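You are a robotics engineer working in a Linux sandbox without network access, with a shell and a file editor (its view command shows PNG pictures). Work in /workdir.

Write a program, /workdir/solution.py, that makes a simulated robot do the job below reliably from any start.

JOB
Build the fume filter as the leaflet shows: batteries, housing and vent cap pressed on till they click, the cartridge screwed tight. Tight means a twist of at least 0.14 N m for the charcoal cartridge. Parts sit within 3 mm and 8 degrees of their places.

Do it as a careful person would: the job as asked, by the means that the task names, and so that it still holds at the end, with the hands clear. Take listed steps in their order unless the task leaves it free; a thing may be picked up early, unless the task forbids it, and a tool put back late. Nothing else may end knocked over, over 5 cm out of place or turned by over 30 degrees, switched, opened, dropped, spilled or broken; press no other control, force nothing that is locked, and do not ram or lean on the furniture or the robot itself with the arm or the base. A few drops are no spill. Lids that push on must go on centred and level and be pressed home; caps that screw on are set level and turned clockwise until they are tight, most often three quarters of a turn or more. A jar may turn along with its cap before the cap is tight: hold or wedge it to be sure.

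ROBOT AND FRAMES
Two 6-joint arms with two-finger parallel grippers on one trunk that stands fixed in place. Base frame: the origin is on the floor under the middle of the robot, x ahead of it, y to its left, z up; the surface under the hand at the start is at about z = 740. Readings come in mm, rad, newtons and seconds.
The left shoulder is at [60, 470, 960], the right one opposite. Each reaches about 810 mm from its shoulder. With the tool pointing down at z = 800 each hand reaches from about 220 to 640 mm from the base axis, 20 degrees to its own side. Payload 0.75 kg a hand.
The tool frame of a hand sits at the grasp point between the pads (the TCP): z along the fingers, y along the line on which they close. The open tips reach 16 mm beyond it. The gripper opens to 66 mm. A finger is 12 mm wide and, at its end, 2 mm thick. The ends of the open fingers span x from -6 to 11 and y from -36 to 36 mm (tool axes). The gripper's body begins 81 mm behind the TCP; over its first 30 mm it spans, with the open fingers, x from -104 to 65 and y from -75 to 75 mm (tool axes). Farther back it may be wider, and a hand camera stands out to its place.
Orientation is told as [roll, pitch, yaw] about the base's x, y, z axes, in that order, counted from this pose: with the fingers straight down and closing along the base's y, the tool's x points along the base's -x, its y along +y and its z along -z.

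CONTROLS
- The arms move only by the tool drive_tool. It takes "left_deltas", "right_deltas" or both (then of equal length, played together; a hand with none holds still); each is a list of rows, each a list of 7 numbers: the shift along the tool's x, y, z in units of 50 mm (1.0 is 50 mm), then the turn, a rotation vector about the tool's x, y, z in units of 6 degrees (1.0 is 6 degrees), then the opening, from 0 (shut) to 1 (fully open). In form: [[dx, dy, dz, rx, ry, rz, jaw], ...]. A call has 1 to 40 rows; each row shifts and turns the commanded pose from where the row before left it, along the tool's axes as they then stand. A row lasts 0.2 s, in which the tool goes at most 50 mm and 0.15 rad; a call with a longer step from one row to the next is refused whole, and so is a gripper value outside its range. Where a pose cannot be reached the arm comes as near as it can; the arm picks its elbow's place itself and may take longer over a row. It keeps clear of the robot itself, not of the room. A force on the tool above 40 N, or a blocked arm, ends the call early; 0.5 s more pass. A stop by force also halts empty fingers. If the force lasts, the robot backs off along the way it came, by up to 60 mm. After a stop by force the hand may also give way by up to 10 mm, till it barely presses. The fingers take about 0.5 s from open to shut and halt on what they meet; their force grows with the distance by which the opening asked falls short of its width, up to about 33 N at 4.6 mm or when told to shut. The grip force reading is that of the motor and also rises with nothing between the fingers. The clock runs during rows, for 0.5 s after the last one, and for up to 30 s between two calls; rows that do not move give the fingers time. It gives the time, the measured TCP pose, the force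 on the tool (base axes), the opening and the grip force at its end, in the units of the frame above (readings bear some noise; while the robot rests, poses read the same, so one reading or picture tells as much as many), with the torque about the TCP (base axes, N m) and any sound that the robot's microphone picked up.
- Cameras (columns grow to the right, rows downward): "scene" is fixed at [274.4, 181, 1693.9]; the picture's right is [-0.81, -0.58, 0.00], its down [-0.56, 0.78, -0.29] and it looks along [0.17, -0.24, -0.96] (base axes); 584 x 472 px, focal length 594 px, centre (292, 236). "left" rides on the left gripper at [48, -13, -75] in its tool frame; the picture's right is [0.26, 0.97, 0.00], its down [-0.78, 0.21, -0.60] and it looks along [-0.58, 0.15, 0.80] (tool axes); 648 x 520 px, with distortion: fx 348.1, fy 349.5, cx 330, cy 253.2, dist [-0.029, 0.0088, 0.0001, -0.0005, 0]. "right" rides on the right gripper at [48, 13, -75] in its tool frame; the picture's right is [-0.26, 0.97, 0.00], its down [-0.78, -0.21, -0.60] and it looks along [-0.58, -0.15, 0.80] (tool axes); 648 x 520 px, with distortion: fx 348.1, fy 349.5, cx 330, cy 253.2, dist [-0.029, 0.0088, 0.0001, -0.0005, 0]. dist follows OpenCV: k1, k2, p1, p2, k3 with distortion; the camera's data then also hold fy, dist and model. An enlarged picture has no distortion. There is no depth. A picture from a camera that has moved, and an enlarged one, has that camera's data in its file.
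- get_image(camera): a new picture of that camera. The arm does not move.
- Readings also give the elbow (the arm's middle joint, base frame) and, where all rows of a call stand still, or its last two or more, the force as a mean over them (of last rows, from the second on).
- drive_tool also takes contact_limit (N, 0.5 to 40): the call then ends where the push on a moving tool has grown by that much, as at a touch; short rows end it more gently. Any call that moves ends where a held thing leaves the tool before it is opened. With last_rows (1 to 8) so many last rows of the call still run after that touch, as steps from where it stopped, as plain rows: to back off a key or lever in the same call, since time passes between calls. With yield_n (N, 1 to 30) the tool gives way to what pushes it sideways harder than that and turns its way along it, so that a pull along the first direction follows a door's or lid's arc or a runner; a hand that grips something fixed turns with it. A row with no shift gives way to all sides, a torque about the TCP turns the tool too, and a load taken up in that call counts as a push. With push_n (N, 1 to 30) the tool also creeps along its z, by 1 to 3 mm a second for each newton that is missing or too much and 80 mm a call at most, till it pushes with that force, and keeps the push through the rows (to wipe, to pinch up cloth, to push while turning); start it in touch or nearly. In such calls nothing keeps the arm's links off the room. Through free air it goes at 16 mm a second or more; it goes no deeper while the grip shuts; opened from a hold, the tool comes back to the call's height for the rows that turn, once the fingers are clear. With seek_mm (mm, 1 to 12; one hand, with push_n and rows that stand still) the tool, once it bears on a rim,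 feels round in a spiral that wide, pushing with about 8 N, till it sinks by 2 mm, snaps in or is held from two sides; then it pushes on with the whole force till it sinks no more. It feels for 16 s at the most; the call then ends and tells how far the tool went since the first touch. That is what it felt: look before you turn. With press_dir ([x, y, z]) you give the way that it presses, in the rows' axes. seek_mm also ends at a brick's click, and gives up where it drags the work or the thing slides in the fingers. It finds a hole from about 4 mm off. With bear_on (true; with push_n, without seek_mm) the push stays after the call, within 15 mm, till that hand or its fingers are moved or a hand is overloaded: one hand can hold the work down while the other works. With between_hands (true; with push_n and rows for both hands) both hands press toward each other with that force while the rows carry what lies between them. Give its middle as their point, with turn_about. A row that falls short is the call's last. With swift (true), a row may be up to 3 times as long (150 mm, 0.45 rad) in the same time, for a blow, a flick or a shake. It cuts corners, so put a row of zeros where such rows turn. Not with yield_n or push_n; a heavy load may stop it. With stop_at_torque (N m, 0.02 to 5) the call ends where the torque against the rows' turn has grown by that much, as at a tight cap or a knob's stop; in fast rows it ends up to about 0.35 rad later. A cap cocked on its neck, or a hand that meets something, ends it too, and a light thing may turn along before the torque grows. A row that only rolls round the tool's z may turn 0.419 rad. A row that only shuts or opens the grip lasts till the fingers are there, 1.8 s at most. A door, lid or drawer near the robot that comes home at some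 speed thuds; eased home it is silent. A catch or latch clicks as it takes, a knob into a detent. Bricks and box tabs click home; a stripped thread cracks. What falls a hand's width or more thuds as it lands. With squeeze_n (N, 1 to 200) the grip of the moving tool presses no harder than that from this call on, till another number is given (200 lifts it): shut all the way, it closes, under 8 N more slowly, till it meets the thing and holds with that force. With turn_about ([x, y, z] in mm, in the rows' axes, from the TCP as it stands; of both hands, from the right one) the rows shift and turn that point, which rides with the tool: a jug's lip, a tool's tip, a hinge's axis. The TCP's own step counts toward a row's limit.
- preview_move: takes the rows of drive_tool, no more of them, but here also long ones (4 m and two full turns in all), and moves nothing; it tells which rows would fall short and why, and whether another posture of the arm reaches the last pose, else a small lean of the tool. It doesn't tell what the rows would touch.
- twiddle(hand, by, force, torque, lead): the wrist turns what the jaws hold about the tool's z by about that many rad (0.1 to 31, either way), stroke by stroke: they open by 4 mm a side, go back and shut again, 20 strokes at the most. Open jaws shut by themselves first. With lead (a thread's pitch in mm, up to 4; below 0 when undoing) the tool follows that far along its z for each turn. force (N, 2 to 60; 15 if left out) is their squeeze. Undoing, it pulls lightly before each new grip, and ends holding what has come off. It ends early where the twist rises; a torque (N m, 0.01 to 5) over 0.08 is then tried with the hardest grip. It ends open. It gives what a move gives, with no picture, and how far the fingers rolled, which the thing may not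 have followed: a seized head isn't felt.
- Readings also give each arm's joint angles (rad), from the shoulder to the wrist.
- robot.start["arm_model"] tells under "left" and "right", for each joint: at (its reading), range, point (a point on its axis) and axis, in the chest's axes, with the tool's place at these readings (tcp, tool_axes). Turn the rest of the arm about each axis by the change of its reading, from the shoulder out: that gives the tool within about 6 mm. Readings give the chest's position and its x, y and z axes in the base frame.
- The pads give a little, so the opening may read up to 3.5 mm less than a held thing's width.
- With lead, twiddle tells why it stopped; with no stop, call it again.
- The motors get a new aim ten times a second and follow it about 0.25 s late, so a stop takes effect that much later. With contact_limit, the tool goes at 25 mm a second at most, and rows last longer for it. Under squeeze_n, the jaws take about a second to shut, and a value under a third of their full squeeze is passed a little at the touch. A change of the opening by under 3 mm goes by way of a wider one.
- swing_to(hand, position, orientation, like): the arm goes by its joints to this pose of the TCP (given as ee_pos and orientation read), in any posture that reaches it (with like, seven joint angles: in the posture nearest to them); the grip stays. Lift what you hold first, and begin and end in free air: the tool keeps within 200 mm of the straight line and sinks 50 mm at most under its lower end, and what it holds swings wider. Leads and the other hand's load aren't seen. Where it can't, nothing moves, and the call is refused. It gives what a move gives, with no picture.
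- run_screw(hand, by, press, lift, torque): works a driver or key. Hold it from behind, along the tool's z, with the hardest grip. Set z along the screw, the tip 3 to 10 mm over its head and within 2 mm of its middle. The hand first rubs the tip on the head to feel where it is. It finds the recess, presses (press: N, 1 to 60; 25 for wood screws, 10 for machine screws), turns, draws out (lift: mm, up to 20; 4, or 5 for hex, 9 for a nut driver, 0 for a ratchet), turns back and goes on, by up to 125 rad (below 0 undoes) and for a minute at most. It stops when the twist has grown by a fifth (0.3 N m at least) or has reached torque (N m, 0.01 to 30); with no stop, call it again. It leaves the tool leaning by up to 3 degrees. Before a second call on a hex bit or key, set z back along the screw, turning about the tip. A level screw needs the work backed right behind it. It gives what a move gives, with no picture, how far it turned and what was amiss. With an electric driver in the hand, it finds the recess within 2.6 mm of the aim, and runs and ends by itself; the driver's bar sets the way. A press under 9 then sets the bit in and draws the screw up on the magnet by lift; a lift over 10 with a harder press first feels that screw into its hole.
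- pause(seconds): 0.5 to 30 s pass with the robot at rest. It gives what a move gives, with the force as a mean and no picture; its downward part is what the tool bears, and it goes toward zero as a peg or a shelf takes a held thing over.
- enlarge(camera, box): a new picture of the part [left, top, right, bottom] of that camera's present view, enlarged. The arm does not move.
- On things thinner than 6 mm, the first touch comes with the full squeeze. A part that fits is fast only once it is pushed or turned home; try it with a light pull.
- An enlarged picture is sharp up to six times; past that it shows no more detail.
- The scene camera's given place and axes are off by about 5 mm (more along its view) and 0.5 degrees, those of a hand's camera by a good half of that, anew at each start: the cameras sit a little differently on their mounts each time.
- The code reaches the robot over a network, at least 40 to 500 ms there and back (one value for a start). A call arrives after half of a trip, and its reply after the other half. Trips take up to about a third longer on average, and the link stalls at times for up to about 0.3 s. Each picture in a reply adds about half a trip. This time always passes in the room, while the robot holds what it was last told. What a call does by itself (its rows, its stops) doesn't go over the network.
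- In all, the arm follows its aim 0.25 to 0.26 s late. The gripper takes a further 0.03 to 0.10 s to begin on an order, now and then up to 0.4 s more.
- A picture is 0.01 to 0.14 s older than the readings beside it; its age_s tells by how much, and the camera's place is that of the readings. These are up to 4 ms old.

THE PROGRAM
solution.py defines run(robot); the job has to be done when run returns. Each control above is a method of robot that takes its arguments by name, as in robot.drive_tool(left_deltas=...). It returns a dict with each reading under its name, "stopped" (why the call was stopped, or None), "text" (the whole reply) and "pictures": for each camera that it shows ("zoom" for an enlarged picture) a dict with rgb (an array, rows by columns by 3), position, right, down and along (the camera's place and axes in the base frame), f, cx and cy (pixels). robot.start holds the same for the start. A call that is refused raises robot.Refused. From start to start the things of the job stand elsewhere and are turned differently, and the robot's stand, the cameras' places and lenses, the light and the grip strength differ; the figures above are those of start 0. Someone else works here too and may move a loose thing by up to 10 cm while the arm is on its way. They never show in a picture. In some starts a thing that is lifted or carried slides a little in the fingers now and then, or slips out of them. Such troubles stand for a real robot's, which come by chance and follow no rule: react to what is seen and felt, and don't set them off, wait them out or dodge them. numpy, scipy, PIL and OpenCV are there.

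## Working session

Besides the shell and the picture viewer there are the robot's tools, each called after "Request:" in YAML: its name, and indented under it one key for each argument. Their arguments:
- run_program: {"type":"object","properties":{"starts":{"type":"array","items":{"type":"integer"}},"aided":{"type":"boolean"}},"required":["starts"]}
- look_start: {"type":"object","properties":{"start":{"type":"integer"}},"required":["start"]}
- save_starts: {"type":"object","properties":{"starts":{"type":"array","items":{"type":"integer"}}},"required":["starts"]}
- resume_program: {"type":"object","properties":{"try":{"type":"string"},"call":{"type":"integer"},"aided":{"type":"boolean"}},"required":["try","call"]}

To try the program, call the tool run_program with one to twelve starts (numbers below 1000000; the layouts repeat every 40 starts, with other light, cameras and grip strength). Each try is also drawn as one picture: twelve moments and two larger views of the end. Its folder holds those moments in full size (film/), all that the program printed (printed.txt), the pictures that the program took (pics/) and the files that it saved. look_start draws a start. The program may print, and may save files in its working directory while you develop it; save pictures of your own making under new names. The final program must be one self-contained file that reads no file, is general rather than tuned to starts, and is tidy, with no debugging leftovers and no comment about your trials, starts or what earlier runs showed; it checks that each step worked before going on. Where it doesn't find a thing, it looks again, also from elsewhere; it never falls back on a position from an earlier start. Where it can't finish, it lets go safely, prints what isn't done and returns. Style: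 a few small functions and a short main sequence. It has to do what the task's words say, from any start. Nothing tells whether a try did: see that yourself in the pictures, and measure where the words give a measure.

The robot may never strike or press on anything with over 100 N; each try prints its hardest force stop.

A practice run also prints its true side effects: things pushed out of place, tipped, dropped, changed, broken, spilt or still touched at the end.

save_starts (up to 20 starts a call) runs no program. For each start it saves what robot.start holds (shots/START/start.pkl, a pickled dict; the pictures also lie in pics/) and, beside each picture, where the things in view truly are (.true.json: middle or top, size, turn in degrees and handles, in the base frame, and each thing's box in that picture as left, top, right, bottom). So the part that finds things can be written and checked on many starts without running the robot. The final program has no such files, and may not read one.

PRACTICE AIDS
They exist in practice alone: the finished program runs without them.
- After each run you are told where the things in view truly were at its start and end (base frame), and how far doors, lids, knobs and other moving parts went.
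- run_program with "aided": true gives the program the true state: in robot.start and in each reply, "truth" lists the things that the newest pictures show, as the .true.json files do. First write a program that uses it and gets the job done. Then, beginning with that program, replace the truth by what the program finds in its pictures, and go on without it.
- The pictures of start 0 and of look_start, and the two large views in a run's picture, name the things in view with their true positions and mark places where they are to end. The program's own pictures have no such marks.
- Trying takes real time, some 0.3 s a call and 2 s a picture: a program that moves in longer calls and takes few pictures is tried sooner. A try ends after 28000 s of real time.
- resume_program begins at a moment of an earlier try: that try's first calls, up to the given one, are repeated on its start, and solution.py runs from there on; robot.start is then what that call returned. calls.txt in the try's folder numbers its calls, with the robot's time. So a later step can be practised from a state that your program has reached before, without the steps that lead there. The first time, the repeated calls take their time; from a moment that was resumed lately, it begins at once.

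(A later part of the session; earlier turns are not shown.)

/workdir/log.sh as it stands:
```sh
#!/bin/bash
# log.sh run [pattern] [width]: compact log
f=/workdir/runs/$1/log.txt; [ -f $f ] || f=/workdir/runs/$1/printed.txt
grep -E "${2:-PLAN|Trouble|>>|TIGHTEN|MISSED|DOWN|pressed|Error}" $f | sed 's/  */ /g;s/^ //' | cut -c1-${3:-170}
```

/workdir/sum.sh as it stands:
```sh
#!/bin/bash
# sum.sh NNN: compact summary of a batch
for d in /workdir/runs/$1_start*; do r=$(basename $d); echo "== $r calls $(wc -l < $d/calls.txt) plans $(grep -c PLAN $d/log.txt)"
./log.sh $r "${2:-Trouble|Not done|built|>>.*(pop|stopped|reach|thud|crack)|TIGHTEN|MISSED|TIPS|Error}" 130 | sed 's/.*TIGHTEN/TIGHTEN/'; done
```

```bash
cd /workdir && for s in 46 50 54 55; do echo "=== $s"; grep -B7 -A8 MISSED runs/044_start$s/log.txt | sed 's/  */ /g' | cut -c1-150 | grep -v -E 'held|sight' ; done
```

```text
=== 46
 check [-1.1 0.4 0.0 | 0.4 0.7 -0.2]
 line_up [0.1 -0.4 13.9 | -0.2 -0.0 -0.1]
 DOWN housing [1.0 -0.6 8.9 | -0.1 0.8 0.1] [-11.7, 15.2, 12.9]
 PULL 16.600000000000023 [4.6, -7.5, -2.1]
 MISSED
 line_up [0.5 1.1 12.9 | -0.1 -0.1 -0.2]
 line_up [0.2 0.2 13.2 | 0.0 -0.1 -0.3]
 DOWN housing [0.5 -0.2 1.3 | 0.3 0.2 0.1] [-5.9, 8.9, 4.5]
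 >> 253.7 left ['heard: snap']
 pressed 3 [0.2, -3.1, 11.9]
=== 50
 line_up [-0.6 1.0 11.6 | 0.1 0.3 -0.4]
 line_up [0.3 -0.6 14.5 | -0.1 -0.4 -0.3]
 DOWN cartridge [2.8 -1.0 7.7 | -0.2 0.1 0.5] [4.5, -5.8, 5.0]
 PULL 18.199999999999932 [7.0, -8.7, -1.1]
 MISSED
 line_up [-0.7 0.5 11.1 | 0.0 0.4 -0.3]
 line_up [0.2 0.2 13.9 | -0.0 -0.1 -0.5]
 DOWN cartridge [0.2 0.1 7.9 | -0.2 0.5 -0.3] [1.7, -0.5, 2.9]
 PULL 17.59999999999991 [4.2, -4.8, -2.3]
 MISSED
 line_up [-0.4 -0.8 13.6 | -0.0 -0.4 -0.4]
 line_up [2.2 -1.4 18.5 | -0.2 -0.6 -0.5]
 line_up [-0.4 -0.3 14.0 | -0.1 -0.1 0.1]
 DOWN cartridge [-0.3 0.3 6.0 | -0.1 -0.0 -0.8] [0.9, -1.3, 8.7]
=== 54
 line_up [0.7 0.3 8.7 | -0.2 0.1 0.0]
 DOWN battery [1.9 2.5 6.5 | 0.5 -0.6 0.3] [1.6, 4.6, 15.1]
 PULL 12.299999999999955 [2.9, 5.7, -1.4]
 MISSED
 line_up [1.5 -1.5 12.2 | -0.0 0.0 0.2]
 line_up [-0.6 0.2 10.3 | -0.1 0.4 0.2]
=== 55
 line_up [1.7 1.7 15.4 | -0.1 -0.2 -0.0]
 line_up [-0.8 0.3 11.9 | 0.0 0.2 0.1]
 DOWN housing [1.5 -1.3 10.9 | -0.2 -0.0 0.2] [-6.9, 12.0, 10.0]
 PULL 13.199999999999932 [4.6, -10.6, -2.1]
 MISSED
 line_up [-0.4 0.7 13.3 | 0.3 -0.3 0.2]
 DOWN housing [0.6 -0.7 1.8 | 0.1 -0.1 -0.1] [-7.7, 12.0, 7.2]
 >> 554.1 left ['heard: snap']
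 pressed 3 [-4.0, -0.1, 10.8]
TRUTH 302 chas 398,-66,0 y-9; fan 398,-66,11 y-99; dust 360,119,0 y96; batt 354,-58,11 y170 TILT1; batt 443,-73,11 y170 TILT2; hous 398,-66,11 y-9; ca
 found chassis (0, 0.0) 1.20 [394.6 -70.4 740.0 | 0.0 0.0 170.6] 1
```

```bash
cd /workdir && for s in 47 50 53 54 55; do echo "=== $s"; grep -B3 -A12 Trouble runs/044_start$s/log.txt | sed 's/  */ /g' | cut -c1-190 | grep -E 'TRUTH|Trouble|PLAN|>>|held|found (fan|dust|batt)' ; done
```

```text
=== 47
 found dust filter (0, 0.0) 1.53 [464.9 170.4 740.0 | 0.0 0.0 -0.3] 0
PLAN dust filter 2.0L32/34(1.8,1.1) True 319
 #107Trouble: the dust filter is not where it was
TRUTH 323 chas 403,-68,0 y106; fan 403,-68,11 y16; dust 433,125,0 y-140; batt 415,-112,11 y106; batt 390,-25,11 y-75 TILT2; hous 403,-68,11 y106; cart 403,-68,43 y74; vent 564,-123,0 y21;
 found dust filter (0, 0.0) 1.52 [435.2 127.7 740.0 | 0.0 0.0 -0.1] 52
PLAN dust filter 2.0L32/34(1.8,1.1) True 323
=== 50
PLAN battery 6.4R32/26(1.4,1.1)[620,-215>315,150] False 135
 #41Trouble: the battery is not where it was
TRUTH 139 chas 438,61,0 y-175; fan 438,61,11 y-176; dust 462,146,0 y-171; batt 645,-173,0 y-57; batt 393,57,11 y-176 TILT1; hous 583,199,0 y42; cart 305,-65,0 y80; vent 559,-101,0 y-62;
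 found battery (0, 0.0) 1.51 [639.8 -149.0 740.0 | 0.0 0.0 120.4] 69
 found dust filter (0, 0.0) 1.41 [461.0 163.2 740.0 | 0.0 0.0 -1.1] 0
PLAN battery 6.6R32/26(1.0,1.1)[639,-148>315,150] False 139
=== 53
PLAN fan 0.8L16/40(1.4,1.5) True 3
 #1Trouble: the fan is not where it was
TRUTH 9 chas 330,-1,0 y129; fan 517,83,0 y95; dust 297,144,0 y-94; batt 453,-65,0 y-62; batt 556,-146,0 y-134; hous 565,-17,0 y97; cart 443,-139,0 y168; vent 299,-158,0 y63;
 found dust filter (0, 0.0) 1.58 [295.9 152.0 740.0 | 0.0 0.0 1.4] 0
 found battery (0, 0.0) 1.56 [552.0 -135.9 740.0 | 0.0 0.0 45.5] 0
 found battery (0, 0.0) 1.54 [449.8 -56.0 740.0 | 0.0 0.0 117.9] 0
 found fan (0, 0.0) 1.40 [514.9 91.7 740.0 | 0.0 0.0 4.7] 63
PLAN fan 1.5L16/40(1.0,1.5) True 9
=== 54
 #16 held battery 1.00 change [0.3 -0.0 -0.1 | -0.0 -0.3 -0.1] width 39.1
 >> 74.0 right ['stopped in row 5 (right hand): the held thing left the tool; the commanded pose is now the measured one']
Trouble: the right arm fell short: stopped in row 5 (right hand): the held thing left the tool; the commanded pose is now the measured one
TRUTH 46 chas 382,24,0 y-177; fan 382,24,11 y3; dust 370,118,0 y-10; batt 412,-78,0 y23; batt 290,-201,0 y87; hous 477,174,0 y73; cart 516,-161,0 y-149; vent 370,-154,0 y121;
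 found dust filter (0, 0.0) 1.64 [376.1 114.4 740.0 | 0.0 0.0 1.1] 0
 found battery (0, 0.0) 1.52 [419.9 -81.0 740.0 | 0.0 0.0 22.7] 0
 found battery (0, 0.0) 1.47 [298.2 -206.2 740.0 | 0.0 0.0 88.3] 4
PLAN battery 1.0R8/40(2.2,1.1) True 46
=== 55
 #4 held battery 0.93 change [-0.2 0.1 0.4 | 0.0 0.3 -0.2] width 39.0
 >> 29.9 right ['stopped in row 5 (right hand): the held thing left the tool; the commanded pose is now the measured one']
Trouble: the right arm fell short: stopped in row 5 (right hand): the held thing left the tool; the commanded pose is now the measured one
TRUTH 20 chas 488,9,0 y-11; fan 378,202,0 y72; dust 360,119,0 y96; batt 294,18,0 y-110; batt 366,-99,0 y-71 TILT90; hous 504,230,0 y40; cart 526,-139,0 y-71; vent 509,107,0 y-114;
 found dust filter (0, 0.0) 1.67 [354.8 113.7 740.0 | 0.0 0.0 0.1] 0
 found fan (0, 0.0) 1.43 [373.2 195.9 740.0 | 0.0 0.0 71.1] 0
 found battery (0, 0.0) 1.34 [289.1 12.2 740.0 | 0.0 0.0 69.8] 0
 found battery (1, 0.0) 1.02 [360.4 -102.6 740.0 | 0.0 0.0 109.9] 38
PLAN battery 5.2R0/40(1.5,1.9)[360,-102>290,-150] False 20
```

Request:
run_program:
  starts: [57,58,59,80,81,82,83,84,85,86]
  aided: true

```text
start 57: the program ran to its end; ended at 904 s after 479 calls; force stops 0; side effects: none; picture: runs/045_start57/film.png
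truly, at the start (base frame, mm): filter chassis middle [446.0, -118.0, 750.0], turned 9.0 degrees; filter fan middle [322.0, 156.0, 750.0], turned -75.0 degrees; dust filter middle [521.0, 199.0, 750.0], turned 98.0 degrees; battery pack middle [310.0, -134.0, 751.0], turned -118.0 degrees; battery pack middle [294.0, -32.0, 751.0], turned 75.0 degrees; filter housing middle [512.0, 50.0, 760.0], turned 91.0 degrees; charcoal cartridge middle [406.0, 96.0, 768.0], turned 8.0 degrees; vent cap middle [409.0, -235.0, 752.0], turned -149.0 degrees; locating cone middle [338.0, 287.0, 748.0], turned 90.0 degrees; pouring gate middle [430.0, 303.0, 749.0], turned -70.0 degrees; locating cone middle [350.0, 341.0, 748.0], turned 90.0 degrees; printed tram middle [438.0, 375.0, 751.0], turned -98.0 degrees; locating cone middle [338.0, 395.0, 748.0], turned 90.0 degrees; parting bed middle [533.0, 355.0, 751.0], turned -87.0 degrees; filter leaflet middle [730.0, 25.0, 873.0], turned -92.0 degrees
truly, at the end (base frame, mm): filter chassis middle [445.0, -119.0, 750.0], turned 8.0 degrees; dust filter middle [445.0, -119.0, 843.0], turned 37.0 degrees; filter housing middle [445.0, -119.0, 771.0], turned 8.0 degrees; charcoal cartridge middle [445.0, -119.0, 812.0], turned -44.0 degrees; vent cap middle [445.0, -119.0, 846.0], turned -82.0 degrees; locating cone middle [338.0, 395.0, 748.0], turned 90.0 degrees; locating cone middle [350.0, 341.0, 748.0], turned 90.0 degrees; locating cone middle [338.0, 287.0, 748.0], turned 90.0 degrees; printed tram middle [438.0, 375.0, 751.0], turned -98.0 degrees; pouring gate middle [430.0, 303.0, 749.0], turned -70.0 degrees; scrap tray middle [496.0, -605.0, 753.0], turned 0.0 degrees; parting bed middle [533.0, 355.0, 751.0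], turned -87.0 degrees; slotted block middle [388.0, 755.0, 749.0], turned -90.0 degrees; long mould wall middle [457.0, 755.0, 773.0], turned -90.0 degrees
The fume filter is built.

start 58: the program ran to its end; ended at 692 s after 408 calls; force stops 0; side effects: none; picture: runs/045_start58/film.png
truly, at the start (base frame, mm): filter chassis middle [484.0, 68.0, 750.0], turned 133.0 degrees; filter fan middle [320.0, 1.0, 750.0], turned -68.0 degrees; dust filter middle [485.0, 224.0, 750.0], turned 64.0 degrees; battery pack middle [513.0, -57.0, 751.0], turned 14.0 degrees; battery pack middle [461.0, -138.0, 751.0], turned 5.0 degrees; filter housing middle [352.0, 310.0, 760.0], turned 171.0 degrees; charcoal cartridge middle [328.0, 156.0, 768.0], turned -54.0 degrees; vent cap middle [446.0, -71.0, 752.0], turned -83.0 degrees; locating cone middle [338.0, 387.0, 748.0], turned 90.0 degrees; pouring gate middle [430.0, 403.0, 749.0], turned -70.0 degrees; locating cone middle [350.0, 441.0, 748.0], turned 90.0 degrees; printed tram middle [438.0, 475.0, 751.0], turned -98.0 degrees; locating cone middle [338.0, 495.0, 748.0], turned 90.0 degrees; parting bed middle [533.0, 455.0, 751.0], turned -87.0 degrees; filter leaflet middle [738.0, 131.0, 873.0], turned -84.0 degrees
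truly, at the end (base frame, mm): filter chassis middle [450.0, 126.0, 750.0], turned 131.0 degrees; filter housing middle [450.0, 126.0, 771.0], turned 132.0 degrees; charcoal cartridge middle [450.0, 126.0, 812.0], turned -64.0 degrees; vent cap middle [450.0, 126.0, 846.0], turned -71.0 degrees; locating cone middle [338.0, 495.0, 748.0], turned 90.0 degrees; locating cone middle [350.0, 441.0, 748.0], turned 90.0 degrees; locating cone middle [338.0, 387.0, 748.0], turned 90.0 degrees; printed tram middle [438.0, 475.0, 751.0], turned -98.0 degrees; pouring gate middle [430.0, 403.0, 749.0], turned -70.0 degrees; scrap tray middle [496.0, -505.0, 753.0], turned 0.0 degrees; parting bed middle [533.0, 455.0, 751.0], turned -87.0 degrees; seal frame middle [436.0, -805.0, 762.0], turned -90.0 degrees; new film middle [436.0, -805.0, 753.0], turned -90.0 degrees; vat foot middle [436.0, -805.0, 765.0], turned -90.0 degrees
The fume filter is built.

start 59: the program ran to its end; ended at 630 s after 367 calls; force stops 0; side effects: none; picture: runs/045_start59/film.png
truly, at the start (base frame, mm): filter chassis middle [435.0, -7.0, 750.0], turned -78.0 degrees; filter fan middle [289.0, 238.0, 750.0], turned -22.0 degrees; dust filter middle [318.0, 90.0, 750.0], turned 173.0 degrees; battery pack middle [412.0, 223.0, 751.0], turned -37.0 degrees; battery pack middle [557.0, -140.0, 751.0], turned -111.0 degrees; filter housing middle [468.0, 150.0, 760.0], turned -177.0 degrees; charcoal cartridge middle [481.0, 307.0, 768.0], turned -18.0 degrees; vent cap middle [309.0, 22.0, 752.0], turned -29.0 degrees; locating cone middle [338.0, 387.0, 748.0], turned 90.0 degrees; pouring gate middle [430.0, 403.0, 749.0], turned -70.0 degrees; locating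 cone middle [350.0, 441.0, 748.0], turned 90.0 degrees; printed tram middle [438.0, 475.0, 751.0], turned -98.0 degrees; filter leaflet middle [713.0, 136.0, 873.0], turned -87.0 degrees; locating cone middle [338.0, 495.0, 748.0], turned 90.0 degrees; parting bed middle [533.0, 455.0, 751.0], turned -87.0 degrees
truly, at the end (base frame, mm): filter chassis middle [401.0, -64.0, 750.0], turned -78.0 degrees; filter housing middle [401.0, -64.0, 771.0], turned 102.0 degrees; charcoal cartridge middle [401.0, -64.0, 812.0], turned -75.0 degrees; vent cap middle [401.0, -64.0, 846.0], turned -101.0 degrees; locating cone middle [338.0, 495.0, 748.0], turned 90.0 degrees; locating cone middle [350.0, 441.0, 748.0], turned 90.0 degrees; locating cone middle [338.0, 387.0, 748.0], turned 90.0 degrees; printed tram middle [438.0, 475.0, 751.0], turned -98.0 degrees; scrap tray middle [496.0, -505.0, 753.0], turned 0.0 degrees; pouring gate middle [430.0, 403.0, 749.0], turned -70.0 degrees; thumb nut middle [436.0, -715.0, 794.0], turned -90.0 degrees; parting bed middle [533.0, 455.0, 751.0], turned -87.0 degrees; vat wall middle [436.0, -805.0, 780.0], turned -90.0 degrees; seal frame middle [436.0, -805.0, 762.0], turned -90.0 degrees; new film middle [436.0, -805.0, 753.0], turned -90.0 degrees; vat foot middle [436.0, -805.0, 765.0], turned -90.0 degrees
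The fume filter is built.

start 80: the program ran to its end; ended at 835 s after 405 calls; force stops 0; side effects: none; picture: runs/045_start80/film.png
truly, at the start (base frame, mm): filter chassis middle [424.0, 88.0, 750.0], turned -176.0 degrees; filter fan middle [285.0, 28.0, 750.0], turned 108.0 degrees; dust filter middle [381.0, 178.0, 750.0], turned -50.0 degrees; battery pack middle [353.0, -168.0, 751.0], turned 166.0 degrees; battery pack middle [431.0, -168.0, 751.0], turned 161.0 degrees; filter housing middle [572.0, 159.0, 760.0], turned 91.0 degrees; charcoal cartridge middle [457.0, -100.0, 768.0], turned -93.0 degrees; vent cap middle [567.0, -230.0, 752.0], turned 59.0 degrees; locating cone middle [338.0, 287.0, 748.0], turned 90.0 degrees; pouring gate middle [430.0, 303.0, 749.0], turned -70.0 degrees; locating cone middle [350.0, 341.0, 748.0], turned 90.0 degrees; printed tram middle [438.0, 375.0, 751.0], turned -98.0 degrees; locating cone middle [338.0, 395.0, 748.0], turned 90.0 degrees; parting bed middle [533.0, 355.0, 751.0], turned -87.0 degrees
truly, at the end (base frame, mm): filter chassis middle [423.0, 89.0, 750.0], turned -176.0 degrees; filter housing middle [423.0, 89.0, 771.0], turned -176.0 degrees; charcoal cartridge middle [423.0, 89.0, 812.0], turned -61.0 degrees; vent cap middle [423.0, 89.0, 846.0], turned 116.0 degrees; locating cone middle [338.0, 395.0, 748.0], turned 90.0 degrees; locating cone middle [350.0, 341.0, 748.0], turned 90.0 degrees; printed tram middle [438.0, 375.0, 751.0], turned -98.0 degrees; locating cone middle [338.0, 287.0, 748.0], turned 90.0 degrees; pouring gate middle [430.0, 303.0, 749.0], turned -70.0 degrees; scrap tray middle [496.0, -605.0, 753.0], turned 0.0 degrees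; parting bed middle [533.0, 355.0, 751.0], turned -87.0 degrees
The fume filter is built.

start 81: the program ran to its end; ended at 585 s after 342 calls; force stops 0; side effects: none; picture: runs/045_start81/film.png
truly, at the start (base frame, mm): filter chassis middle [426.0, 110.0, 750.0], turned -87.0 degrees; filter fan middle [297.0, 188.0, 750.0], turned -111.0 degrees; dust filter middle [594.0, 148.0, 750.0], turned -43.0 degrees; battery pack middle [439.0, -107.0, 751.0], turned -26.0 degrees; battery pack middle [518.0, -13.0, 751.0], turned -46.0 degrees; filter housing middle [536.0, 293.0, 760.0], turned -103.0 degrees; charcoal cartridge middle [296.0, 21.0, 768.0], turned -72.0 degrees; vent cap middle [526.0, -131.0, 752.0], turned 158.0 degrees; locating cone middle [338.0, 387.0, 748.0], turned 90.0 degrees; pouring gate middle [430.0, 403.0, 749.0], turned -70.0 degrees; locating cone middle [350.0, 441.0, 748.0], turned 90.0 degrees; printed tram middle [438.0, 475.0, 751.0], turned -98.0 degrees; locating cone middle [338.0, 495.0, 748.0], turned 90.0 degrees; parting bed middle [533.0, 455.0, 751.0], turned -87.0 degrees; filter leaflet middle [751.0, 72.0, 873.0], turned -95.0 degrees
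truly, at the end (base frame, mm): filter chassis middle [418.0, 113.0, 750.0], turned -93.0 degrees; filter housing middle [418.0, 113.0, 771.0], turned -93.0 degrees; charcoal cartridge middle [418.0, 113.0, 812.0], turned -64.0 degrees; vent cap middle [418.0, 113.0, 846.0], turned -138.0 degrees; locating cone middle [338.0, 495.0, 748.0], turned 90.0 degrees; locating cone middle [350.0, 441.0, 748.0], turned 90.0 degrees; locating cone middle [338.0, 387.0, 748.0], turned 90.0 degrees; printed tram middle [438.0, 475.0, 751.0], turned -98.0 degrees; pouring gate middle [430.0, 403.0, 749.0], turned -70.0 degrees; scrap tray middle [496.0, -505.0, 753.0], turned 0.0 degrees; parting bed middle [533.0, 455.0, 751.0], turned -87.0 degrees; vat wall middle [436.0, -805.0, 780.0], turned -90.0 degrees; seal frame middle [436.0, -805.0, 762.0], turned -90.0 degrees; new film middle [436.0, -805.0, 753.0], turned -90.0 degrees; vat foot middle [436.0, -805.0, 765.0], turned -90.0 degrees; long mould wall middle [411.0, 855.0, 773.0], turned -90.0 degrees
The fume filter is built.

start 82: the program ran to its end; ended at 645 s after 377 calls; force stops 0; side effects: none; picture: runs/045_start82/film.png
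truly, at the start (base frame, mm): filter chassis middle [470.0, -115.0, 750.0], turned 111.0 degrees; filter fan middle [342.0, 196.0, 750.0], turned -172.0 degrees; dust filter middle [327.0, 71.0, 750.0], turned 11.0 degrees; battery pack middle [318.0, -186.0, 751.0], turned -155.0 degrees; battery pack middle [406.0, 10.0, 751.0], turned 100.0 degrees; filter housing middle [555.0, 84.0, 760.0], turned -116.0 degrees; charcoal cartridge middle [325.0, -80.0, 768.0], turned -126.0 degrees; vent cap middle [577.0, -229.0, 752.0], turned 79.0 degrees; locating cone middle [338.0, 287.0, 748.0], turned 90.0 degrees; pouring gate middle [430.0, 303.0, 749.0], turned -70.0 degrees; locating cone middle [350.0, 341.0, 748.0], turned 90.0 degrees; printed tram middle [438.0, 375.0, 751.0], turned -98.0 degrees; locating cone middle [338.0, 395.0, 748.0], turned 90.0 degrees; scrap tray middle [496.0, -605.0, 753.0], turned 0.0 degrees; filter leaflet middle [736.0, -49.0, 873.0], turned -92.0 degrees; parting bed middle [533.0, 355.0, 751.0], turned -87.0 degrees
truly, at the end (base frame, mm): filter chassis middle [470.0, -116.0, 750.0], turned 110.0 degrees; filter fan middle [469.0, -116.0, 761.0], turned 111.0 degrees; battery pack middle [454.0, -74.0, 762.0], turned -70.0 degrees; battery pack middle [485.0, -158.0, 762.0], turned 110.0 degrees; filter housing middle [470.0, -116.0, 771.0], turned -70.0 degrees; charcoal cartridge middle [470.0, -116.0, 812.0], turned -143.0 degrees; vent cap middle [470.0, -116.0, 846.0], turned 110.0 degrees; locating cone middle [338.0, 395.0, 748.0], turned 90.0 degrees; locating cone middle [350.0, 341.0, 748.0], turned 90.0 degrees; printed tram middle [438.0, 375.0, 751.0], turned -98.0 degrees; locating cone middle [338.0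, 287.0, 748.0], turned 90.0 degrees; pouring gate middle [430.0, 303.0, 749.0], turned -70.0 degrees; scrap tray middle [496.0, -605.0, 753.0], turned 0.0 degrees; parting bed middle [533.0, 355.0, 751.0], turned -87.0 degrees
Trouble: the right arm fell short: stopped in row 6 (right hand): the held thing left the tool; the commanded pose is now the measured one
The fume filter is built.

start 83: the program ran to its end; ended at 724 s after 374 calls; force stops 0; side effects: none; picture: runs/045_start83/film.png
truly, at the start (base frame, mm): filter chassis middle [490.0, 45.0, 750.0], turned -174.0 degrees; filter fan middle [354.0, -121.0, 750.0], turned 140.0 degrees; dust filter middle [506.0, 141.0, 750.0], turned 1.0 degrees; battery pack middle [451.0, -248.0, 751.0], turned 90.0 degrees; battery pack middle [436.0, -200.0, 751.0], turned 92.0 degrees; filter housing middle [333.0, 103.0, 760.0], turned -117.0 degrees; charcoal cartridge middle [502.0, -136.0, 768.0], turned 156.0 degrees; vent cap middle [592.0, -173.0, 752.0], turned -68.0 degrees; locating cone middle [338.0, 287.0, 748.0], turned 90.0 degrees; pouring gate middle [430.0, 303.0, 749.0], turned -70.0 degrees; locating cone middle [350.0, 341.0, 748.0], turned 90.0 degrees; locating cone middle [338.0, 395.0, 748.0], turned 90.0 degrees
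truly, at the end (base frame, mm): filter chassis middle [390.0, -27.0, 750.0], turned -174.0 degrees; dust filter middle [391.0, -27.0, 843.0], turned -13.0 degrees; filter housing middle [390.0, -27.0, 771.0], turned -174.0 degrees; charcoal cartridge middle [390.0, -27.0, 812.0], turned -170.0 degrees; vent cap middle [390.0, -27.0, 846.0], turned -39.0 degrees; scrap tray middle [496.0, -605.0, 753.0], turned 0.0 degrees; thumb nut middle [436.0, -815.0, 794.0], turned -90.0 degrees
Trouble: the battery is not where it was
The fume filter is built.

start 84: the program ran to its end; ended at 744 s after 386 calls; force stops 0; side effects: none; picture: runs/045_start84/film.png
truly, at the start (base frame, mm): filter chassis middle [377.0, 46.0, 750.0], turned -154.0 degrees; filter fan middle [567.0, 38.0, 750.0], turned 86.0 degrees; dust filter middle [294.0, 237.0, 750.0], turned 32.0 degrees; battery pack middle [508.0, 8.0, 751.0], turned 20.0 degrees; battery pack middle [549.0, -145.0, 751.0], turned 35.0 degrees; filter housing middle [472.0, 201.0, 760.0], turned -121.0 degrees; charcoal cartridge middle [323.0, -84.0, 768.0], turned 163.0 degrees; vent cap middle [479.0, -130.0, 752.0], turned 14.0 degrees; locating cone middle [338.0, 337.0, 748.0], turned 90.0 degrees; pouring gate middle [430.0, 353.0, 749.0], turned -70.0 degrees; locating cone middle [350.0, 391.0, 748.0], turned 90.0 degrees; printed tram middle [438.0, 425.0, 751.0], turned -98.0 degrees; locating cone middle [338.0, 445.0, 748.0], turned 90.0 degrees; parting bed middle [533.0, 405.0, 751.0], turned -87.0 degrees
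truly, at the end (base frame, mm): filter chassis middle [371.0, 53.0, 750.0], turned -155.0 degrees; filter housing middle [371.0, 53.0, 771.0], turned 25.0 degrees; charcoal cartridge middle [371.0, 53.0, 812.0], turned 134.0 degrees; vent cap middle [371.0, 53.0, 846.0], turned 48.0 degrees; locating cone middle [338.0, 445.0, 748.0], turned 90.0 degrees; locating cone middle [350.0, 391.0, 748.0], turned 90.0 degrees; locating cone middle [338.0, 337.0, 748.0], turned 90.0 degrees; printed tram middle [438.0, 425.0, 751.0], turned -98.0 degrees; pouring gate middle [430.0, 353.0, 749.0], turned -70.0 degrees; scrap tray middle [496.0, -555.0, 753.0], turned 0.0 degrees; parting bed middle [533.0, 405.0, 751.0], turned -87.0 degrees
The fume filter is built.

start 85: the program ran to its end; ended at 589 s after 242 calls; force stops 0; side effects: none; picture: runs/045_start85/film.png
truly, at the start (base frame, mm): filter chassis middle [405.0, 26.0, 750.0], turned -177.0 degrees; filter fan middle [360.0, 108.0, 750.0], turned -7.0 degrees; dust filter middle [501.0, 174.0, 750.0], turned -68.0 degrees; battery pack middle [518.0, -98.0, 751.0], turned -9.0 degrees; battery pack middle [418.0, -103.0, 751.0], turned 68.0 degrees; filter housing middle [506.0, 289.0, 760.0], turned 76.0 degrees; charcoal cartridge middle [320.0, -78.0, 768.0], turned -65.0 degrees; vent cap middle [535.0, -8.0, 752.0], turned -1.0 degrees; locating cone middle [338.0, 387.0, 748.0], turned 90.0 degrees
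truly, at the end (base frame, mm): filter chassis middle [405.0, 27.0, 750.0], turned -177.0 degrees; dust filter middle [501.0, 174.0, 750.0], turned -68.0 degrees; filter housing middle [405.0, 27.0, 771.0], turned -177.0 degrees; charcoal cartridge middle [215.0, -72.0, 765.0], turned -122.0 degrees; vent cap middle [535.0, -8.0, 752.0], turned -1.0 degrees; locating cone middle [338.0, 495.0, 748.0], turned 90.0 degrees; locating cone middle [350.0, 441.0, 748.0], turned 90.0 degrees; locating cone middle [338.0, 387.0, 748.0], turned 90.0 degrees; printed tram middle [438.0, 475.0, 751.0], turned -98.0 degrees; pouring gate middle [430.0, 403.0, 749.0], turned -70.0 degrees; scrap tray middle [496.0, -505.0, 753.0], turned 0.0 degrees; parting bed middle [533.0, 455.0, 751.0], turned -87.0 degrees; vat wall middle [436.0, -805.0, 780.0], turned -90.0 degrees; seal frame middle [436.0, -805.0, 762.0], turned -90.0 degrees; new film middle [436.0, -805.0, 753.0], turned -90.0 degrees; vat foot middle [436.0, -805.0, 765.0], turned -90.0 degrees
Trouble: the left arm fell short: stopped in row 7 (left hand): the held thing left the tool; the commanded pose is now the measured one
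Trouble: the right arm fell short: stopped in row 7 (right hand): the held thing left the tool; the commanded pose is now the measured one
Trouble: not found: cartridge
Trouble: not found: cartridge
Trouble: not found: cartridge
Trouble: not found: cartridge
Trouble: not found: cartridge
Trouble: not found: cartridge
Trouble: not found: cartridge
Trouble: not found: cartridge
Trouble: not found: cartridge
Trouble: not found: cartridge
Trouble: not found: cartridge
Not done: mounting the cartridge; mounting the dust filter; mounting the vent cap

start 86: the program ran to its end; ended at 630 s after 313 calls; force stops 0; side effects: none; picture: runs/045_start86/film.png
truly, at the start (base frame, mm): filter chassis middle [389.0, 25.0, 750.0], turned 3.0 degrees; filter fan middle [525.0, 80.0, 750.0], turned 37.0 degrees; dust filter middle [374.0, 204.0, 750.0], turned -128.0 degrees; battery pack middle [450.0, -179.0, 751.0], turned 152.0 degrees; battery pack middle [531.0, -21.0, 751.0], turned 67.0 degrees; filter housing middle [549.0, 215.0, 760.0], turned -111.0 degrees; charcoal cartridge middle [339.0, -145.0, 768.0], turned 31.0 degrees; vent cap middle [443.0, -103.0, 752.0], turned -98.0 degrees; locating cone middle [338.0, 337.0, 748.0], turned 90.0 degrees; pouring gate middle [430.0, 353.0, 749.0], turned -70.0 degrees; locating cone middle [350.0, 391.0, 748.0], turned 90.0 degrees; locating cone middle [338.0, 445.0, 748.0], turned 90.0 degrees; printed tram middle [438.0, 425.0, 751.0], turned -98.0 degrees; parting bed middle [533.0, 405.0, 751.0], turned -87.0 degrees
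truly, at the end (base frame, mm): filter chassis middle [388.0, 20.0, 750.0], turned -1.0 degrees; filter housing middle [388.0, 20.0, 771.0], turned -1.0 degrees; charcoal cartridge middle [388.0, 20.0, 812.0], turned 14.0 degrees; vent cap middle [388.0, 20.0, 846.0], turned -69.0 degrees; locating cone middle [338.0, 445.0, 748.0], turned 90.0 degrees; locating cone middle [350.0, 391.0, 748.0], turned 90.0 degrees; locating cone middle [338.0, 337.0, 748.0], turned 90.0 degrees; printed tram middle [438.0, 425.0, 751.0], turned -98.0 degrees; pouring gate middle [430.0, 353.0, 749.0], turned -70.0 degrees; scrap tray middle [496.0, -555.0, 753.0], turned 0.0 degrees; parting bed middle [533.0, 405.0, 751.0], turned -87.0 degrees; slotted block middle [388.0, 805.0, 749.0], turned -90.0 degrees
The fume filter is built.
```

```bash
cd /workdir && ./sum.sh 045 | cut -c1-140 | uniq; grep -n -E 'PLAN|Trouble|TRUTH|>>' runs/045_start85/log.txt | sed 's/  */ /g' | cut -c1-220 | head -40; ls runs/045_start85 | grep -E '^z|^c[0-9]' | tr '\n' ' '
```

```text
== 045_start57 calls 479 plans 11
TIGHTEN ['0.63', '0.72'] [4.2, 2.0, 11.8] 49.0
TIPS False -1.3
>> 811.8 right ['heard: pop']
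TIPS True 1.2
TIPS False -1.1
TIPS False -1.0
The fume filter is built.
== 045_start58 calls 408 plans 10
MISSED
TIGHTEN ['0.70', '0.74'] [1.2, -1.1, 9.4] 48.6
TIPS True -1.7
The fume filter is built.
== 045_start59 calls 367 plans 9
TIGHTEN ['0.70', '0.78'] [4.9, 3.4, 10.7] 48.9
TIPS True -1.6
The fume filter is built.
== 045_start80 calls 405 plans 10
MISSED
TIGHTEN ['0.38', '0.46'] [-0.7, 0.1, 9.7] 49.0
TIPS True -1.5
The fume filter is built.
== 045_start81 calls 342 plans 8
TIGHTEN ['0.48', '0.49'] [2.0, -1.8, 7.2] 49.0
TIPS True -1.4
The fume filter is built.
== 045_start82 calls 377 plans 10
>> 258.6 right ['stopped in row 6 (right hand): the held thing left the tool; the commanded pose is now the measured one']
Trouble: the right arm fell short: stopped in row 6 (right hand): the held thing left the tool; the commanded pose is now the meas
TIGHTEN ['0.45', '0.52'] [6.2, 4.0, 9.7] 49.0
TIPS True -1.3
The fume filter is built.
== 045_start83 calls 374 plans 9
#33Trouble: the battery is not where it was
MISSED
TIGHTEN ['0.57', '0.63'] [5.3, 7.9, 12.5] 48.9
TIPS True -1.4
The fume filter is built.
== 045_start84 calls 386 plans 9
TIGHTEN ['0.54', '0.66'] [3.4, -4.6, 11.2] 48.7
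>> 595.4 left ["left hand out of reach, approached as far as the arm can: row 1 (row 1: the arm can't take that pose from this pos
TIPS True -1.5
The fume filter is built.
== 045_start85 calls 242 plans 6
>> 278.6 left ['stopped in row 7 (left hand): the held thing left the tool; the commanded pose is now the measured one']
Trouble: the left arm fell short: stopped in row 7 (left hand): the held thing left the tool; the commanded pose is now the measur
>> 317.2 right ['stopped in row 7 (right hand): the held thing left the tool; the commanded pose is now the measured one']
Trouble: the right arm fell short: stopped in row 7 (right hand): the held thing left the tool; the commanded pose is now the meas
Trouble: not found: cartridge
Not done: mounting the cartridge; mounting the dust filter; mounting the vent cap
== 045_start86 calls 313 plans 7
TIGHTEN ['0.53', '0.59'] [-6.2, -8.1, 5.7] 48.8
TIPS True -1.2
The fume filter is built.
3:TRUTH 3 chas 405,26,0 y-177; fan 360,108,0 y-7; dust 501,174,0 y-68; batt 518,-98,0 y-9; batt 418,-103,0 y68; hous 506,289,0 y76; cart 320,-78,0 y-65; vent 535,-8,0 y-1;
12:PLAN fan 0.8L8/40(1.7,1.2) True 3
49:TRUTH 41 chas 405,26,0 y-177; fan 405,26,11 y3; dust 501,174,0 y-68; batt 518,-98,0 y-9; batt 418,-103,0 y68; hous 506,289,0 y76; cart 320,-78,0 y-65; vent 535,-8,0 y-1;
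57:PLAN battery 3.6R24/40(1.8,0.9) True 41
74: >> 120.7 right ['heard: snap']
76:TRUTH 70 chas 405,26,0 y-177; fan 405,27,11 y3; dust 501,174,0 y-68; batt 518,-98,0 y-9; batt 450,29,11 y2; hous 506,289,0 y76; cart 320,-78,0 y-65; vent 535,-8,0 y-1;
83:PLAN battery 2.0R16/40(1.1,1.1) True 70
106: >> 176.6 right ['heard: snap']
108:TRUTH 102 chas 405,27,0 y-177; fan 405,27,11 y3; dust 501,174,0 y-68; batt 360,25,12 y3; batt 450,29,11 y1; hous 506,289,0 y76; cart 320,-78,0 y-65; vent 535,-8,0 y-1;
114:PLAN housing 1.1L8/56(1.6,1.1) True 102
130: >> 243.4 left ['heard: snap']
131:TRUTH 132 chas 405,27,0 y-177; fan 405,27,11 y3; dust 501,174,0 y-68; batt 360,25,12 y3; batt 450,29,11 y1; hous 405,27,11 y-177; cart 320,-78,0 y-65; vent 535,-8,0 y-1;
136:PLAN cartridge 5.5L16/50(1.0,2.1)[309,-80>340,200] False 132
144: >> 278.6 left ['stopped in row 7 (left hand): the held thing left the tool; the commanded pose is now the measured one']
145:Trouble: the left arm fell short: stopped in row 7 (left hand): the held thing left the tool; the commanded pose is now the measured one
146:TRUTH 149 chas 405,27,0 y-177; fan 405,27,11 y3; dust 501,174,0 y-68; batt 360,25,12 y3; batt 450,29,11 y1; hous 405,27,11 y-177; cart 240,-40,-9 y-120 TILT90; vent 535,-8,0 y-1;
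151:PLAN cartridge 3.4R-10/50(1.6,1.6)[229,-42>290,-125] False 149
159: >> 317.2 right ['stopped in row 7 (right hand): the held thing left the tool; the commanded pose is now the measured one']
160:Trouble: the right arm fell short: stopped in row 7 (right hand): the held thing left the tool; the commanded pose is now the measured one
161:TRUTH 166 chas 405,27,0 y-177; fan 405,27,11 y3; dust 501,174,0 y-68; batt 360,25,12 y3; hous 405,27,11 y-177; cart 215,-72,-11 y-122 TILT91; vent 535,-8,0 y-1;
165:Trouble: not found: cartridge
166:TRUTH 173 chas 405,27,0 y-177; fan 405,27,11 y3; dust 501,174,0 y-68; batt 360,25,12 y3; hous 405,27,11 y-177; cart 215,-72,-11 y-122 TILT91; vent 535,-8,0 y-1;
170:Trouble: not found: cartridge
171:TRUTH 180 chas 405,27,0 y-177; fan 405,27,11 y3; dust 501,174,0 y-68; batt 360,25,12 y3; hous 405,27,11 y-177; cart 215,-72,-11 y-122 TILT91; vent 535,-8,0 y-1;
175:Trouble: not found: cartridge
176:TRUTH 187 chas 405,27,0 y-177; fan 405,27,11 y3; dust 501,174,0 y-68; batt 360,25,12 y3; hous 405,27,11 y-177; cart 215,-72,-11 y-122 TILT91; vent 535,-8,0 y-1;
180:Trouble: not found: cartridge
181:TRUTH 194 chas 405,27,0 y-177; fan 405,27,11 y3; dust 501,174,0 y-68; batt 360,25,12 y3; hous 405,27,11 y-177; cart 215,-72,-11 y-122 TILT91; vent 535,-8,0 y-1;
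185:Trouble: not found: cartridge
186:TRUTH 201 chas 405,27,0 y-177; fan 405,27,11 y3; dust 501,174,0 y-68; batt 360,25,12 y3; hous 405,27,11 y-177; cart 215,-72,-11 y-122 TILT91; vent 535,-8,0 y-1;
190:Trouble: not found: cartridge
191:TRUTH 208 chas 405,27,0 y-177; fan 405,27,11 y3; dust 501,174,0 y-68; batt 360,25,12 y3; hous 405,27,11 y-177; cart 215,-72,-11 y-122 TILT91; vent 535,-8,0 y-1;
195:Trouble: not found: cartridge
196:TRUTH 215 chas 405,27,0 y-177; fan 405,27,11 y3; dust 501,174,0 y-68; batt 360,25,12 y3; hous 405,27,11 y-177; cart 215,-72,-11 y-122 TILT91; vent 535,-8,0 y-1;
200:Trouble: not found: cartridge
201:TRUTH 222 chas 405,27,0 y-177; fan 405,27,11 y3; dust 501,174,0 y-68; batt 360,25,12 y3; hous 405,27,11 y-177; cart 215,-72,-11 y-122 TILT91; vent 535,-8,0 y-1;
205:Trouble: not found: cartridge
206:TRUTH 229 chas 405,27,0 y-177; fan 405,27,11 y3; dust 501,174,0 y-68; batt 360,25,12 y3; hous 405,27,11 y-177; cart 215,-72,-11 y-122 TILT91; vent 535,-8,0 y-1;
210:Trouble: not found: cartridge
211:TRUTH 236 chas 405,27,0 y-177; fan 405,27,11 y3; dust 501,174,0 y-68; batt 360,25,12 y3; hous 405,27,11 y-177; cart 215,-72,-11 y-122 TILT91; vent 535,-8,0 y-1;
c0003.pkl c0041.pkl c0070.pkl c0102.pkl c0132.pkl c0149.pkl z003.jpg z041.jpg z070.jpg z102.jpg z132.jpg z149.jpg z166.jpg z173.jpg z180.jpg z187.jpg z194.jpg z201.jpg z208.jpg z215.jpg z222.jpg z229.jpg z236.jpg 
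```

View /workdir/runs/045_start85/film.png

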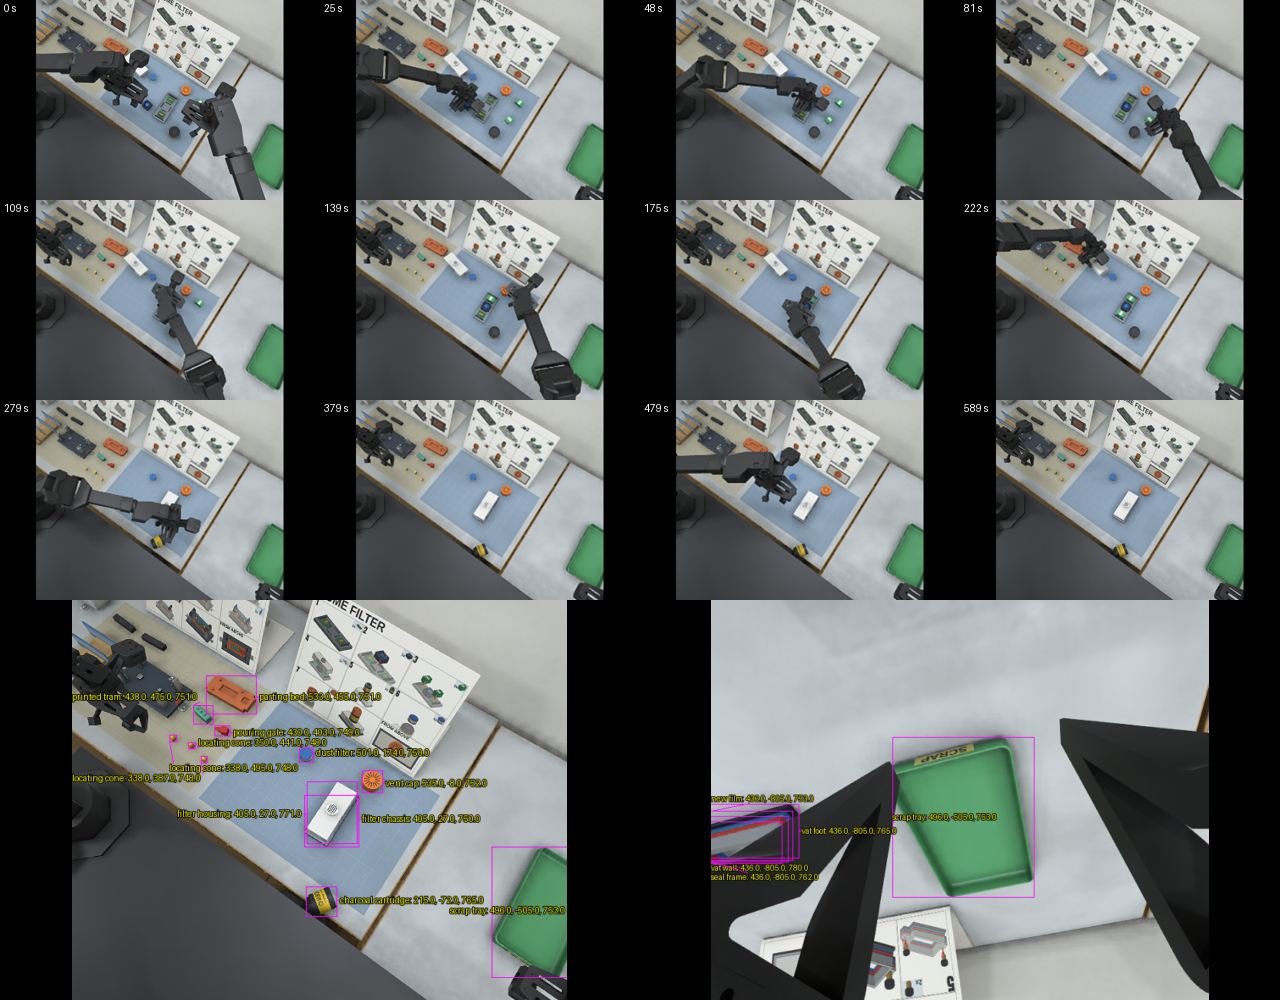

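```bash
cd /workdir && sed -n 136,165p runs/045_start85/log.txt | sed 's/  */ /g' | cut -c1-200; sed -n '140,166p' runs/045_start85/calls.txt | cut -c1-150; ls runs/045_start85/d0[3-9]*
```

```text
PLAN cartridge 5.5L16/50(1.0,2.1)[309,-80>340,200] False 132
 #59 sight cartridge 0.82 moved [-0.6 -0.4 0.0 | 0.0 0.0 0.9] slack [-8.3 0.8 2.8 | -1.4 4.2 4.5]
 #60 sight cartridge 0.83 moved [-0.9 -0.5 0.0 | 0.0 0.0 0.0] slack [-8.3 0.8 3.0 | -1.4 4.2 4.5]
 reach cartridge 38 [-0.9 1.2 -1.3 | 0.1 0.4 0.0]
 #61 sight cartridge 0.83 moved [-0.2 -0.3 0.0 | 0.0 0.0 0.0] slack [-8.3 0.8 2.7 | -1.3 4.1 4.5]
 reach cartridge 0 [0.3 -0.7 0.6 | 0.1 -0.1 0.1]
 gripped 48.5 20.0
 #62 held cartridge 0.75 change [0.1 -0.0 -0.1 | -0.1 -0.1 0.9] width 48.5
 >> 278.6 left ['stopped in row 7 (left hand): the held thing left the tool; the commanded pose is now the measured one']
Trouble: the left arm fell short: stopped in row 7 (left hand): the held thing left the tool; the commanded pose is now the measured one
TRUTH 149 chas 405,27,0 y-177; fan 405,27,11 y3; dust 501,174,0 y-68; batt 360,25,12 y3; batt 450,29,11 y1; hous 405,27,11 y-177; cart 240,-40,-9 y-120 TILT90; vent 535,-8,0 y-1;
 found chassis (0, 0.0) 1.01 [393.7 23.2 740.0 | -0.0 -0.0 -177.5] 0
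 found vent cap (0, 0.0) 1.34 [520.9 -11.7 740.0 | 0.0 0.0 -0.4] 0
 found dust filter (0, 0.0) 1.34 [487.6 167.8 740.0 | 0.0 0.0 -1.5] 0
 found cartridge (1, 0.0) 1.00 [230.0 -42.7 740.0 | 0.0 0.0 149.6] 87
PLAN cartridge 3.4R-10/50(1.6,1.6)[229,-42>290,-125] False 149
 #63 sight cartridge 0.76 moved [0.5 1.0 0.0 | 0.0 0.0 -0.0] slack [-7.7 -7.6 3.3 | 0.0 3.1 0.4]
 #64 sight cartridge 0.76 moved [-0.8 0.1 0.0 | 0.0 0.0 0.0] slack [-7.7 -7.6 3.0 | -0.3 2.6 0.4]
 reach cartridge 41.0 [0.1 1.3 0.1 | 0.1 0.7 0.0]
 #65 sight cartridge 0.75 moved [-0.7 0.6 0.0 | 0.0 0.0 0.1] slack [-7.7 -7.6 3.0 | -0.5 2.3 0.4]
 reach cartridge 0 [1.0 1.2 -0.2 | 0.4 0.5 0.3]
 gripped 48.2 20.1
 #66 held cartridge 0.72 change [-0.0 0.1 0.0 | -0.0 -0.1 -0.1] width 48.2
 >> 317.2 right ['stopped in row 7 (right hand): the held thing left the tool; the commanded pose is now the measured one']
Trouble: the right arm fell short: stopped in row 7 (right hand): the held thing left the tool; the commanded pose is now the measured one
TRUTH 166 chas 405,27,0 y-177; fan 405,27,11 y3; dust 501,174,0 y-68; batt 360,25,12 y3; hous 405,27,11 y-177; cart 215,-72,-11 y-122 TILT91; vent 535,-8,0 y-1;
 found chassis (0, 0.0) 1.02 [393.6 23.2 740.0 | -0.0 -0.0 -177.5] 0
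 found vent cap (0, 0.0) 1.34 [520.9 -11.7 740.0 | 0.0 0.0 -0.5] 0
 found dust filter (0, 0.0) 1.29 [487.6 167.9 740.0 | 0.0 0.0 -1.4] 0
Trouble: not found: cartridge
140 275.3 s drive_tool
141 275.6 s get_image
142 278.6 s drive_tool
143 281.2 s drive_tool
144 283.8 s drive_tool
145 285.4 s drive_tool
146 287.1 s drive_tool
147 289.3 s drive_tool
148 295.4 s drive_tool
149 295.7 s enlarge
150 302.5 s drive_tool
151 302.8 s get_image
152 305.9 s drive_tool
153 306.2 s get_image
154 309.1 s drive_tool
155 309.4 s get_image
156 312.4 s drive_tool
157 314.2 s drive_tool
158 314.5 s get_image
159 317.2 s drive_tool
160 319.8 s drive_tool
161 322.5 s drive_tool
162 324.1 s drive_tool
163 325.7 s drive_tool
164 327.9 s drive_tool
165 333.4 s drive_tool
166 333.7 s enlarge
runs/045_start85/d030_see_chassis.jpg
runs/045_start85/d031_held_battery.jpg
runs/045_start85/d032_see_chassis.jpg
runs/045_start85/d033_held_battery.jpg
runs/045_start85/d034_see_chassis.jpg
runs/045_start85/d035_see_battery.jpg
runs/045_start85/d036_see_battery.jpg
runs/045_start85/d037_see_battery.jpg
runs/045_start85/d038_held_battery.jpg
runs/045_start85/d039_held_battery.jpg
runs/045_start85/d040_see_chassis.jpg
runs/045_start85/d041_held_battery.jpg
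runs/045_start85/d042_see_chassis.jpg
runs/045_start85/d043_held_battery.jpg
runs/045_start85/d044_see_chassis.jpg
runs/045_start85/d045_held_battery.jpg
runs/045_start85/d046_see_chassis.jpg
runs/045_start85/d047_held_battery.jpg
runs/045_start85/d048_see_chassis.jpg
runs/045_start85/d049_see_chassis.jpg
runs/045_start85/d050_see_chassis.jpg
runs/045_start85/d051_see_chassis.jpg
runs/045_start85/d052_see_housing.jpg
runs/045_start85/d053_see_housing.jpg
runs/045_start85/d054_see_housing.jpg
runs/045_start85/d055_held_housing.jpg
runs/045_start85/d056_held_housing.jpg
runs/045_start85/d057_see_chassis.jpg
runs/045_start85/d058_held_housing.jpg
runs/045_start85/d059_see_cartridge.jpg
runs/045_start85/d060_see_cartridge.jpg
runs/045_start85/d061_see_cartridge.jpg
runs/045_start85/d062_held_cartridge.jpg
runs/045_start85/d063_see_cartridge.jpg
runs/045_start85/d064_see_cartridge.jpg
runs/045_start85/d065_see_cartridge.jpg
runs/045_start85/d066_held_cartridge.jpg
```

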